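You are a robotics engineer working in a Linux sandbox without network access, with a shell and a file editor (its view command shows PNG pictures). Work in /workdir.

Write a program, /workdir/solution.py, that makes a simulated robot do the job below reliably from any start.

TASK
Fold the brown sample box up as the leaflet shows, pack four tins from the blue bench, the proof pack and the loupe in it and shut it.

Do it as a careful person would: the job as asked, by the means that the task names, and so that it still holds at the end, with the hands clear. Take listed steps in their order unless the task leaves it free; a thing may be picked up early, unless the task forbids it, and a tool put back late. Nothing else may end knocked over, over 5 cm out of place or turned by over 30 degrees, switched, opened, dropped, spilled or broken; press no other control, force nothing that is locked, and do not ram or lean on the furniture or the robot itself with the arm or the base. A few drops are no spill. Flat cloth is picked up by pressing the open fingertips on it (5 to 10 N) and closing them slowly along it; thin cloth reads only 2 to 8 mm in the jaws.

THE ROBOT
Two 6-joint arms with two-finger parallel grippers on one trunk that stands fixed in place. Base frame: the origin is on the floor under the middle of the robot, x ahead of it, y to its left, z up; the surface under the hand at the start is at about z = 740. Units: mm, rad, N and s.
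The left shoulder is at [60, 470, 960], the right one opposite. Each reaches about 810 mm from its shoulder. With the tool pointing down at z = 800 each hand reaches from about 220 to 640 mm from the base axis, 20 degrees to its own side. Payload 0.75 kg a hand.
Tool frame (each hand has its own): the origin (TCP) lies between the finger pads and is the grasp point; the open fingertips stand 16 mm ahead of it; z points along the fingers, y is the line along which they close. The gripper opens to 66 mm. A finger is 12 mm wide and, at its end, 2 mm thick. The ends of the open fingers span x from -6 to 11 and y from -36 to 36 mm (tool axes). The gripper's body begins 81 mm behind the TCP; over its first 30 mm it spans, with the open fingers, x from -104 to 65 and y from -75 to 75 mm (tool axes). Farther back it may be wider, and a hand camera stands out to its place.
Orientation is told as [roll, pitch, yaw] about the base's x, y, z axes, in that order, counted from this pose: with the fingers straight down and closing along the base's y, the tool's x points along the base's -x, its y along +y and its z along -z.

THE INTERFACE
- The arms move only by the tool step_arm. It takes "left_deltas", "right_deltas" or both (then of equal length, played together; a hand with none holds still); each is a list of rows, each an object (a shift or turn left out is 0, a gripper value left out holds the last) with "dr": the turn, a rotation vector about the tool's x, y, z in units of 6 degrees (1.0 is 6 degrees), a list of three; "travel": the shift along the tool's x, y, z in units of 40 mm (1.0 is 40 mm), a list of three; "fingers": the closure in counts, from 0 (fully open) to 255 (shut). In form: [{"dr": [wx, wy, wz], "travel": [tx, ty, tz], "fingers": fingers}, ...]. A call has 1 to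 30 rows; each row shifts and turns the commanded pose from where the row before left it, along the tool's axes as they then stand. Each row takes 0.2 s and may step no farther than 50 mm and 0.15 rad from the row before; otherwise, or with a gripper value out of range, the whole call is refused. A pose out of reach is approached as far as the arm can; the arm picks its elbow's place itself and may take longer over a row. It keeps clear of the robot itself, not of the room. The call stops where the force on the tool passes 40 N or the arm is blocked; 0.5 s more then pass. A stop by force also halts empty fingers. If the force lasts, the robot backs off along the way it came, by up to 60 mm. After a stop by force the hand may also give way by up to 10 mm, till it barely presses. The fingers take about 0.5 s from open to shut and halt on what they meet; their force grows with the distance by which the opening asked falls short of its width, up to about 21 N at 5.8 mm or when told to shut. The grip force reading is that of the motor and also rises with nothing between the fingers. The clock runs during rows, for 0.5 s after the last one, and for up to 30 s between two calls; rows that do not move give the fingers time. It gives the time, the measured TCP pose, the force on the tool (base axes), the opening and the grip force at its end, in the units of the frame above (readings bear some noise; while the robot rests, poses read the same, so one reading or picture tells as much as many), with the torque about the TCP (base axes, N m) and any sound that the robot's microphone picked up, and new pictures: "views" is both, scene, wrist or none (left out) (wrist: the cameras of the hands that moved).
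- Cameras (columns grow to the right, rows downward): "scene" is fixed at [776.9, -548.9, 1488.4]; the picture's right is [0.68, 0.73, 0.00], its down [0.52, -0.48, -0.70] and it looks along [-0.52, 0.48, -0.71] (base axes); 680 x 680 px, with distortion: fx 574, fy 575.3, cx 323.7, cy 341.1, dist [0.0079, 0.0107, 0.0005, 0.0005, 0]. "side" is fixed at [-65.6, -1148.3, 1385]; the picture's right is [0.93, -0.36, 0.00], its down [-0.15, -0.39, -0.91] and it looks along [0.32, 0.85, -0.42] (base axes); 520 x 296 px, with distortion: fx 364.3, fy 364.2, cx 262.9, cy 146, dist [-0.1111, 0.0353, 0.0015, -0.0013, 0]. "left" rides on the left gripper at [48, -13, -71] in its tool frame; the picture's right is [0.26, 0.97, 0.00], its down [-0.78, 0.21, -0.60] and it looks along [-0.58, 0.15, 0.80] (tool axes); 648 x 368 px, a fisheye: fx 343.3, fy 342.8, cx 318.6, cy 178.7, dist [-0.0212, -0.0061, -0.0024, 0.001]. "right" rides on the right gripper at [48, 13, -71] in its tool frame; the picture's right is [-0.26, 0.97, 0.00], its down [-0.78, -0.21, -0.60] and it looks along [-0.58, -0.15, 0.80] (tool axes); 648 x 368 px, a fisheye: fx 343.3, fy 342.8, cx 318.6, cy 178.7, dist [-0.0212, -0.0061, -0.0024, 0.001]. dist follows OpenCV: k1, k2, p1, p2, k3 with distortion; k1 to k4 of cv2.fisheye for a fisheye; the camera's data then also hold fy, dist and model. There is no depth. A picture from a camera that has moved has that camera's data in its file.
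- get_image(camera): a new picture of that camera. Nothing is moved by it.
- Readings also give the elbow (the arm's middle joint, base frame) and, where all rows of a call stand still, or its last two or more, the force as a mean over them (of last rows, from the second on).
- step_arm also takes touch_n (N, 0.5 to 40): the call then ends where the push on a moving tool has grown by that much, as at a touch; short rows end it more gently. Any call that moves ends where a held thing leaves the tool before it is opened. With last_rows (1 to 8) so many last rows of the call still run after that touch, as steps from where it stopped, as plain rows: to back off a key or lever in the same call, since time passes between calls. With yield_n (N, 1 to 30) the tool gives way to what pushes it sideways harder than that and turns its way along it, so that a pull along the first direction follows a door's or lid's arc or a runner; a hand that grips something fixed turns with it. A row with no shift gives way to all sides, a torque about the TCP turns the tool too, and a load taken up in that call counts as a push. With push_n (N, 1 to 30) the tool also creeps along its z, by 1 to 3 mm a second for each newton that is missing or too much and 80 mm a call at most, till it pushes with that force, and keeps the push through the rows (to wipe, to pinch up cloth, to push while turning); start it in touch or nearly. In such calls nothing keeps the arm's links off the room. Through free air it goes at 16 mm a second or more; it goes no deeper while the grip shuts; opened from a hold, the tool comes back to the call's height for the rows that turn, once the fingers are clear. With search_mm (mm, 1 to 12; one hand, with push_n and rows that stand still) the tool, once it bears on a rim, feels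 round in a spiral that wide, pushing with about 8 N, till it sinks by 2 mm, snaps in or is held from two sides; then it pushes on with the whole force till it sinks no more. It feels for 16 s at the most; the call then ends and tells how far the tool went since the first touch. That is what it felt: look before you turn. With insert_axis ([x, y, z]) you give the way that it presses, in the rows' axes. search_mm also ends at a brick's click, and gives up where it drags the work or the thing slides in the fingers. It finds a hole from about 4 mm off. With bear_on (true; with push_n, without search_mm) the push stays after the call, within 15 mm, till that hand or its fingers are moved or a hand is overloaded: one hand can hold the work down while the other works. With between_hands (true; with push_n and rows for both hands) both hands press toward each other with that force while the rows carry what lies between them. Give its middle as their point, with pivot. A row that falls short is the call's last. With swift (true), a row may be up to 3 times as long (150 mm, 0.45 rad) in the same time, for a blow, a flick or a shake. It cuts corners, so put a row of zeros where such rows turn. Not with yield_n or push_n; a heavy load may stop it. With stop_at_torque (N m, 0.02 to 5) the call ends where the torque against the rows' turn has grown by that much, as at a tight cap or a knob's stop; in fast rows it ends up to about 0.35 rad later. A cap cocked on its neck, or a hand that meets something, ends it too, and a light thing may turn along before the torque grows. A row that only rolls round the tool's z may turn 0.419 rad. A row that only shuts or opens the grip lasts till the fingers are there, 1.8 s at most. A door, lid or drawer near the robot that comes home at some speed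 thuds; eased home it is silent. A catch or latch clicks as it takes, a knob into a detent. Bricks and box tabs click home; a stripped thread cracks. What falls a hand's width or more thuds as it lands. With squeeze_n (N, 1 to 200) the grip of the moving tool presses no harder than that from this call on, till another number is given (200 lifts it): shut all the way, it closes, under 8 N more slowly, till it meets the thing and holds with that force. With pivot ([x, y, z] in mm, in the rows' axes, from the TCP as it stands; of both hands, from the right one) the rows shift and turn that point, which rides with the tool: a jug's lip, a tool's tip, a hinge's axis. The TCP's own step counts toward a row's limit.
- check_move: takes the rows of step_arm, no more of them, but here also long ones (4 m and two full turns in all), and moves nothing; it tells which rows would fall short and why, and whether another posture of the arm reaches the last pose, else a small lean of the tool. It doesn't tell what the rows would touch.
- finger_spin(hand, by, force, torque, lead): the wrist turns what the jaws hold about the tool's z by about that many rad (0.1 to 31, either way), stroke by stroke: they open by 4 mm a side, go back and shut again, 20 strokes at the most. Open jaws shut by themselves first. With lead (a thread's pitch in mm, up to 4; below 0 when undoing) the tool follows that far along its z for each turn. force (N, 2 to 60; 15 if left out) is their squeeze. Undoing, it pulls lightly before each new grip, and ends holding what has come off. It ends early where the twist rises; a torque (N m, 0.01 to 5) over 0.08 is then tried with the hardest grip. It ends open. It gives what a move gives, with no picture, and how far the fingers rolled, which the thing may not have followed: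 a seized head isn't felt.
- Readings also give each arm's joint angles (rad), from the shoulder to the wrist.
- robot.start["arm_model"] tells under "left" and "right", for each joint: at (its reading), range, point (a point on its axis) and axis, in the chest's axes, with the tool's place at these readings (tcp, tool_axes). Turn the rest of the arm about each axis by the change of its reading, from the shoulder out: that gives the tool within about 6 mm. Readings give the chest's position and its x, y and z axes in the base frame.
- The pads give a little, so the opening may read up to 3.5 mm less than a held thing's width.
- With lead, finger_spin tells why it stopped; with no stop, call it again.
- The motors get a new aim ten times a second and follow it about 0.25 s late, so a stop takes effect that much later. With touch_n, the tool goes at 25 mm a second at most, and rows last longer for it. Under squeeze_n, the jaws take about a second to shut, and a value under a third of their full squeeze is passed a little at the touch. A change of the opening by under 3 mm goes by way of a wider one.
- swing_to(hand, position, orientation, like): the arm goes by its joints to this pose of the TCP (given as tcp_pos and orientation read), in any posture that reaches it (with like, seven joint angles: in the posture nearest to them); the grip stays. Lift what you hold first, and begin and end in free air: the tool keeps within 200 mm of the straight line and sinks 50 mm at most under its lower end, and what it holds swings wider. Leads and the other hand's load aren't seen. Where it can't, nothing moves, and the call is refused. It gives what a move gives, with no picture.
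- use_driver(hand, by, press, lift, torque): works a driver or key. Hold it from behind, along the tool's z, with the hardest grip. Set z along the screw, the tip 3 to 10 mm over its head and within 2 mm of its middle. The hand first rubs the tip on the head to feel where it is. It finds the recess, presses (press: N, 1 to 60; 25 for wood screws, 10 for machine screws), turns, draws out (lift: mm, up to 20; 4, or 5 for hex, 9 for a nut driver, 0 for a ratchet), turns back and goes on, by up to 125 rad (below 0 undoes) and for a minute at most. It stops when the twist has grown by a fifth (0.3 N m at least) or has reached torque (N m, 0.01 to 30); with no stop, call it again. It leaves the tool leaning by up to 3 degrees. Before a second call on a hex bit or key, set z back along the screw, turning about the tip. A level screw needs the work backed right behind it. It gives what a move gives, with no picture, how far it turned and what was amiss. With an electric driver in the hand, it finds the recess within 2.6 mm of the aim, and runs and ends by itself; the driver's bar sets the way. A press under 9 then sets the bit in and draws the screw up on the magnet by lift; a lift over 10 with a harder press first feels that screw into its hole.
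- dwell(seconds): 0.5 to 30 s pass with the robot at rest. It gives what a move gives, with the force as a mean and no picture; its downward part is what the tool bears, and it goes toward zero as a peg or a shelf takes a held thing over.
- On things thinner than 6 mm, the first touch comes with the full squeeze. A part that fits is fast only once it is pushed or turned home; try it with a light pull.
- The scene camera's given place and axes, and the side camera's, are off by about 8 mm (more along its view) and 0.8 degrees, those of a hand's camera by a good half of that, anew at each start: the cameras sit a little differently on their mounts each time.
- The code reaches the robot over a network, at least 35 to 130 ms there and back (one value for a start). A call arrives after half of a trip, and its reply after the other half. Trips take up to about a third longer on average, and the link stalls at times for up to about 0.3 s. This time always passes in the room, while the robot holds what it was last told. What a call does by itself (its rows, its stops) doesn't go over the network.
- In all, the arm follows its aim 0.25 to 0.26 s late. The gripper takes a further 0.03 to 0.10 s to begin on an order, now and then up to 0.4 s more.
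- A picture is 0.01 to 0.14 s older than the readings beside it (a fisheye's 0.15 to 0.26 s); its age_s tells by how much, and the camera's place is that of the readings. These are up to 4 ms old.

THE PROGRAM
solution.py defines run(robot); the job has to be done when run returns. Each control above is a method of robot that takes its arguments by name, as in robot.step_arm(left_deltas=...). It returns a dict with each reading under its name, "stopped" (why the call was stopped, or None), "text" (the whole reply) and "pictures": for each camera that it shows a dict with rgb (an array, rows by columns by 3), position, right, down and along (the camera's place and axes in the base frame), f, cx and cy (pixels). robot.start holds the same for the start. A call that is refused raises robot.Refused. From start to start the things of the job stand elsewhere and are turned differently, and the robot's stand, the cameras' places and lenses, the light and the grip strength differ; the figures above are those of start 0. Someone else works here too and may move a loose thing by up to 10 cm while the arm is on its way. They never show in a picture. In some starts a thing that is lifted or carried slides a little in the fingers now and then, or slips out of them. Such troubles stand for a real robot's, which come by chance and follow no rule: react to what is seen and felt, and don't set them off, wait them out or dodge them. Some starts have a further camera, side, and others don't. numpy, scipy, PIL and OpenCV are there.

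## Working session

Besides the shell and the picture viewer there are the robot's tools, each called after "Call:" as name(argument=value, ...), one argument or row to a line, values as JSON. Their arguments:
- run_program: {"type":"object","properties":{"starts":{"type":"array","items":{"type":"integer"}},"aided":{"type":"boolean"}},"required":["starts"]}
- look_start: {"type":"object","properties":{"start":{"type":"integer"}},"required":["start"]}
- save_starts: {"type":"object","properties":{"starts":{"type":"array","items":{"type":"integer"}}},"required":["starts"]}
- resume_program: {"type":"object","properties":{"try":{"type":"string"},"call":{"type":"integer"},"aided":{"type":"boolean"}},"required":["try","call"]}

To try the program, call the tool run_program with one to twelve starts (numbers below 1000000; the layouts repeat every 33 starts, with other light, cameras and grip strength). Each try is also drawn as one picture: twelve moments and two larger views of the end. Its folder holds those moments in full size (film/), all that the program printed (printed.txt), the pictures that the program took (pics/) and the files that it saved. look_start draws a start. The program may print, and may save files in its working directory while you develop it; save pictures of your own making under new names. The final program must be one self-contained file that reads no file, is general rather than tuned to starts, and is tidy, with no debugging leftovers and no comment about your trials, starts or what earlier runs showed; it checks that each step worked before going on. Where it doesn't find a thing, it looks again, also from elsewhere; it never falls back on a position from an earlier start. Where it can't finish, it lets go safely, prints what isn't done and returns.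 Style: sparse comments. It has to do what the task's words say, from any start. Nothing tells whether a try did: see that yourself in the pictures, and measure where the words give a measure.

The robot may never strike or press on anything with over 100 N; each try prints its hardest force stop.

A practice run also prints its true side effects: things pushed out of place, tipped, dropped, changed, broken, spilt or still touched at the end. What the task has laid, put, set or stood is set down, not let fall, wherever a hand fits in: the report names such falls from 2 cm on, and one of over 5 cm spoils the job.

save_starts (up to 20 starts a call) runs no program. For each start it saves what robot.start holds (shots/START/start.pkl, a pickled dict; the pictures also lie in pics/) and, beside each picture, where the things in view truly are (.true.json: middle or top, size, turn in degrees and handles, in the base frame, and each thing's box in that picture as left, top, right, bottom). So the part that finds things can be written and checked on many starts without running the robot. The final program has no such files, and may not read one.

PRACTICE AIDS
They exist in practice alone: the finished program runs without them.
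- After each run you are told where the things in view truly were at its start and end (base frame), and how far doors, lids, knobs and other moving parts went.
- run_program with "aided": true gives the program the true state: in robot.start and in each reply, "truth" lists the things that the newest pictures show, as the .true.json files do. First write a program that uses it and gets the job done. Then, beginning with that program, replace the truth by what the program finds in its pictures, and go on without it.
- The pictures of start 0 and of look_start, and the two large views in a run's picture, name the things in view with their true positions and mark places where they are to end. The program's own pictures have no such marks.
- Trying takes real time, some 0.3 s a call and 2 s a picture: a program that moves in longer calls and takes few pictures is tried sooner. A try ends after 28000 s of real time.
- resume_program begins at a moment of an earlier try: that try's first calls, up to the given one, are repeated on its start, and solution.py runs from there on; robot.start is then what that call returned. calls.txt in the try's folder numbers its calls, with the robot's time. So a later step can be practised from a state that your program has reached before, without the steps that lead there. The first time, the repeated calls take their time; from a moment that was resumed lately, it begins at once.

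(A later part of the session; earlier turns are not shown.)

```bash
cd /workdir && ls && wc -l src/*.py
```

```text
dry.sh
exp
mk.py
mk.sh
mock.py
mont.py
old
pics
runs
shots
solution.py
src
st.py
start0
util.py
v.py
view
  210 src/arms.py
  123 src/bench.py
   73 src/dev.py
  747 src/job.py
  111 src/kin.py
  395 src/sight.py
   80 src/things.py
 1739 total
```

```bash
cd /workdir && cat src/kin.py src/arms.py
```

```text
import copy
import itertools
import re
from functools import partial

import cv2
import numpy as np
from scipy import ndimage, sparse
from scipy.sparse.csgraph import dijkstra
from scipy.spatial.transform import Rotation as Rot

HANDS = ('left', 'right')
SIGN = {'left': -1.0, 'right': 1.0}
DOWN = np.diag([-1.0, 1.0, -1.0])
X, Y, Z = np.eye(3)
UPPER, BEND, FORE, PALM = 305.9, 0.1965, 300.0, 199.8
Q_LOW = np.array([-3.05, -1.81, 0.33, -3.05, -1.83, -3.05])
Q_HIGH = np.array([3.05, 1.22, 3.10, 3.05, 2.19, 3.05])
FLEX = np.array([0, 0.3, 2, 7, 9, 5]) / 1000


def unit(v):
    v = np.asarray(v, float)
    return v / (np.linalg.norm(v, axis=-1, keepdims=True) + 1e-12)


def rot(vec):
    return cv2.Rodrigues(np.asarray(vec, float))[0]


def rotvec(m):
    return Rot.from_matrix(m).as_rotvec()


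def wrap(a):
    return (a + np.pi) % (2 * np.pi) - np.pi


def shoulder(hand):
    return np.array([60.0, -470.0 * SIGN[hand], 960.0])


def chain(hand, q):
    """TCP position and axes, and each joint's point and axis."""
    s = SIGN[hand]
    o = shoulder(hand)
    a = rot(Z * s * q[0])
    elbow = o + a @ rot(Y * (q[1] + BEND)) @ Z * UPPER
    b = a @ rot(Y * (q[1] + q[2]))
    wrist = elbow + b @ Z * FORE
    c = b @ rot(Z * s * q[3])
    d = c @ rot(Y * q[4])
    points = np.array([o, o, elbow, wrist, wrist, wrist])
    axes = np.array([Z * s, a @ Y, a @ Y, b @ Z * s, c @ Y, d @ Z * s])
    return wrist + d @ Z * PALM, d @ rot(Z * s * q[5]), points, axes


def inverse(hand, p, R, near=None):
    """Joint angles for a TCP pose, or None where it is out of reach."""
    s = SIGN[hand]
    w = p - R[:, 2] * PALM - shoulder(hand)
    r, dist = np.hypot(w[0], w[1]), np.linalg.norm(w)
    c = (dist ** 2 - UPPER ** 2 - FORE ** 2) / (2 * UPPER * FORE)
    if abs(c) >= 1:
        return None
    turn, knee = np.arctan2(w[1], w[0]), np.arccos(c)
    lean = np.arctan2(r, w[2]) - np.arctan2(FORE * np.sin(knee), UPPER + FORE * c)
    m = (rot(Z * turn) @ rot(Y * (lean + knee))).T @ R
    roll, spin = np.arctan2(m[1, 2], m[0, 2]), np.arctan2(m[2, 1], -m[2, 0])
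    q = np.array([s * turn, lean - BEND, knee + BEND, s * roll, np.arccos(np.clip(m[2, 2], -1, 1)), s * spin])
    if near is not None:
        flipped = np.r_[q[:3], wrap(q[3] + np.pi), -q[4], wrap(q[5] + np.pi)]
        if np.abs(flipped - near).sum() < np.abs(q - near).sum():
            return flipped
    return q


def gravity(hand, q):
    """Rough torque of the arm's own weight about each joint, N m."""
    p, R, points, axes = chain(hand, q)
    o, elbow, wrist = points[0], points[2], points[3]
    masses = ((1, 0.8, o + 0.68 * (elbow - o)), (2, 0.75, elbow + 0.63 * (wrist - elbow)),
              (5, 0.95, p + R @ [-8.0, 0.0, -110.0]))
    torque = np.zeros(6)
    for joint, kg, at in masses:
        torque[:joint + 1] += np.sum(np.cross(at - points, -Z * kg * 0.00981) * axes, 1)[:joint + 1]
    return torque


class Unknown:
    def __init__(self, spread, value=0.0):
        self.spread = np.array(spread, float)
        self.value = np.zeros(len(spread)) + value
        self.expected = self.value.copy()


def solve(terms):
    """One Gauss-Newton step over terms of (what is missing, {unknown: slopes})."""
    unknowns = list({u: None for _, slopes in terms for u in slopes})
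    ends = np.cumsum([0] + [len(u.value) for u in unknowns])
    where = {u: np.arange(a, b) for u, a, b in zip(unknowns, ends, ends[1:])}
    weight = np.concatenate([u.spread for u in unknowns]) ** -2
    normal, pull = np.diag(weight), weight * np.concatenate([u.expected - u.value for u in unknowns])
    for missing, slopes in terms:
        index, J = np.concatenate([where[u] for u in slopes]), np.hstack(list(slopes.values()))
        normal[np.ix_(index, index)] += J.T @ J
        pull[index] += J.T @ missing
    covariance = np.linalg.inv(normal)
    for u in unknowns:
        u.value += covariance[where[u]] @ pull
        u.doubt = np.sqrt(np.diag(covariance)[where[u]])


STIFFNESS = np.array([43.0, 230, 230, 78, 45, 10])
SAG = np.array([0, 2.0, 2.5, 6, 10, 0]) / 1000
LAG = np.array([2.4, 3.4, 6.2, 3.7, 2.7, 2.5]) / 1000
LAG_BY_LOAD = np.array([0, 1.35, 0, 0, 0, 0]) / 1000
TIP = np.array([2.5, 0.0, 16.0])
OPEN = 66.0


class Trouble(Exception):
    pass


def require(condition, complaint):
    if not condition:
        raise Trouble(complaint)


def pointing(ahead, tilt=0.0, out=Y, lean=0.0):
    """Fingers down, the camera facing 'ahead' and the fingers tilted that way, the hand leaning over to 'out'."""
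    ahead = unit(ahead)
    return (rot(np.cross(Z, unit(out)) * np.radians(lean)) @ rot(np.cross(ahead, Z) * np.radians(tilt))
            @ np.c_[-ahead, np.cross(Z, ahead), -Z])


def axes_of(fingers, jaws):
    fingers = unit(fingers)
    jaws = unit(jaws - fingers * (jaws @ fingers))
    return np.c_[np.cross(jaws, fingers), jaws, fingers]


def blend(a, b, t):
    return a[0] + (b[0] - a[0]) * t, a[1] @ rot(rotvec(a[1].T @ b[1]) * t)


def strides(a, b, step, turn):
    return max(np.linalg.norm(b[0] - a[0]) / step, np.linalg.norm(rotvec(a[1].T @ b[1])) / turn)


def line(a, b, step=25.0, turn=0.11):
    count = int(strides(a, b, step, turn)) + 1
    return [blend(a, b, (i + 1) / count) for i in range(count)]


def reachable(hand, pose):
    q = inverse(hand, *pose)
    return q is not None and (q > Q_LOW + [0, 0, 0.26, 0.6, 2.1, 0.1]).all() and (q < Q_HIGH - 0.1).all()


class Arm:
    """One arm: 'aim' is what its motors were told, 'goal' the true pose that is meant, 'want' the push to exert."""

    def __init__(self, name, reply):
        self.name = name
        self.joints = Unknown([0.02, 0.008, 0.008, 0.025, 0.03, 0.03])
        self.read(reply)
        self.asked = self.opening
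        self.halted()
        self.rest()

    def halted(self):
        q = inverse(self.name, *self.seen, near=self.q)
        q = self.q if q is None else q
        self.aim = chain(self.name, q - SAG * gravity(self.name, q))[:2]
        self.push, self.stale = np.zeros(3), True

    def read(self, reply):
        self.seen = (np.array(reply[self.name + '_tcp_pos']),
                     Rot.from_euler('xyz', reply[self.name + '_orientation']).as_matrix() @ DOWN)
        self.q = np.delete(reply[self.name + '_joint angles'], 2)
        self.opening = reply[self.name + '_opening']

    def rest(self):
        self.goal, self.q_goal = self.pose, self.q + self.joints.value
        self.lead, self.trim, self.push, self.want = np.zeros(6), np.zeros(3), np.zeros(3), np.zeros(3)

    @property
    def pose(self):
        p, R = chain(self.name, self.q + self.joints.value + FLEX * gravity(self.name, self.q))[:2]
        return p + self.seen[0] - chain(self.name, self.q)[0], R

    def angles(self, pose, near=None):
        q = inverse(self.name, pose[0] + self.trim, pose[1], near)
        require(q is not None and (q > Q_LOW).all() and (q < Q_HIGH).all(), f'the {self.name} arm cannot reach there')
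        return q

    def row(self, pose, opening=None):
        """The row that brings the soft joints to this pose, in spite of sag and friction."""
        change = self.want - self.push
        self.push = self.push + change * min(1, 3 / (np.linalg.norm(change) + 1e-9))
        q = self.angles(pose, self.q_goal)
        load = gravity(self.name, q)
        self.lead = np.clip(self.lead + (q - self.q_goal) / 0.002, -1, 1)
        points, axes = chain(self.name, q)[2:]
        torque = np.cross(axes, pose[0] + pose[1] @ TIP - points) @ self.push / 1000
        told = (q - self.joints.value - (SAG + FLEX) * load + torque / STIFFNESS
                + self.lead * (LAG + LAG_BY_LOAD * np.abs(load)))
        aim = chain(self.name, np.clip(told, Q_LOW, Q_HIGH))[:2]
        p, R = blend(self.aim, aim, 1 / max(1, strides(self.aim, aim, 49, 0.148)))
        row = {'travel': (self.aim[1].T @ (p - self.aim[0]) / 40).tolist(),
               'dr': (rotvec(self.aim[1].T @ R) / np.radians(6)).tolist()}
        if opening is not None and abs(opening - self.asked) > 3.2:
            self.asked = opening
            row['fingers'] = float(np.clip(255 * (1 - opening / OPEN), 0, 255))
        self.aim, self.goal, self.q_goal, self.stale = (p, R), pose, q, False
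        return row


class Rig:
    def __init__(self, robot):
        self.robot = robot
        self.arms = {hand: Arm(hand, robot.start) for hand in HANDS}
        self.reply, self.heard = robot.start, ''

    def take(self, reply):
        self.reply = reply
        self.heard += str(reply.get('heard') or '')
        for arm in self.arms.values():
            arm.read(reply)

    def wait(self, seconds):
        if seconds:
            self.take(self.robot.dwell(seconds=seconds))

    def send(self, paths, openings, views):
        before = [dict(vars(arm)) for arm in self.arms.values()]
        try:
            call = {'views': views} if views else {}
            for hand, arm in self.arms.items():
                if hand in paths:
                    call[hand + '_deltas'] = [arm.row(*each) for each in zip(paths[hand], openings)]
                elif arm.stale or not np.allclose(arm.push, arm.want):
                    call[hand + '_deltas'] = [arm.row(arm.goal) for _ in openings]
            self.take(self.robot.step_arm(**call))
        except (Trouble, self.robot.Refused) as refusal:
            for arm, state in zip(self.arms.values(), before):
                vars(arm).update(state)
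            raise Trouble(str(refusal))
        stop = self.reply['stopped'] or ' '.join(key for key in self.reply if 'out of reach' in key)
        if stop:
            for arm in self.arms.values():
                arm.halted()
        return stop

    def follow(self, paths, opening=None, hold=0, views=None, carrying=False):
        """Play one pose a row for each hand named."""
        count = max(len(path) for path in paths.values()) + hold
        paths = {hand: path + [path[-1] if path else self.arms[hand].goal] * count for hand, path in paths.items()}
        openings = opening + opening[-1:] * hold if isinstance(opening, list) else [opening] * count
        first = 0
        while first < count:
            last = min(count, first + 30)
            stop = self.send({hand: path[first:last] for hand, path in paths.items()}, openings[first:last],
                             views if last == count else None)
            require(not stop or 'left the tool' in stop and not carrying, stop)
            played = re.search(r'row (\d+)', stop)
            first = min(first + int(played[1]), count - 1) if played else last

    def move(self, hand, *poses, step=25.0, **options):
        path = [self.arms[hand].goal]
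        for pose in poses:
            path += line(path[-1], pose, step)
        self.follow({hand: path[1:]}, **options)

    def together(self, *pairs, step=6.0, **options):
        paths = {hand: [self.arms[hand].goal] for hand in HANDS}
        for pair in pairs:
            legs = [(paths[hand][-1], pose) for hand, pose in zip(HANDS, pair)]
            count = max(len(line(*leg, step)) for leg in legs)
            for hand, leg in zip(HANDS, legs):
                paths[hand] += [blend(*leg, (i + 1) / count) for i in range(count)]
        self.follow({hand: path[1:] for hand, path in paths.items()}, **options)

    def fly(self, poses, **options):
        """Go through free air, all joints turning evenly."""
        paths = {}
        for hand, pose in poses.items():
            arm = self.arms[hand]
            arm.trim = np.zeros(3)
            ends = arm.q_goal, arm.angles(pose)
            rough = [chain(hand, q)[:2] for q in np.linspace(*ends, 9)]
            count = int(8 * max(strides(a, b, 32, 0.135) for a, b in zip(rough, rough[1:]))) + 2
            paths[hand] = [chain(hand, q)[:2] for q in np.linspace(*ends, count)[1:]]
        self.follow(paths, **options)

    def anchor(self, hand):
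        """Tell the robot the aim outright, since a row that fell short leaves it unknown."""
        p, R = self.arms[hand].aim
        try:
            self.take(self.robot.swing_to(hand=hand, position=p.tolist(),
                                          orientation=Rot.from_matrix(R @ DOWN).as_euler('xyz').tolist()))
        except self.robot.Refused:
            self.arms[hand].halted()

    def settle(self, hand):
        arm = self.arms[hand]
        for _ in range(3):
            miss = arm.goal[0] - arm.pose[0]
            if np.linalg.norm(miss) < 1.2:
                return
            arm.trim = np.clip(arm.trim + 0.8 * miss, -8, 8)
            self.move(hand, hold=1)

    def press(self, **forces):
        for hand, force in forces.items():
            self.arms[hand].want = np.zeros(3) + force
        change = max(np.linalg.norm(arm.want - arm.push) for arm in self.arms.values())
        if change > 0.01:
            self.follow({hand: [] for hand in forces}, hold=1 + int(change / 3))
```

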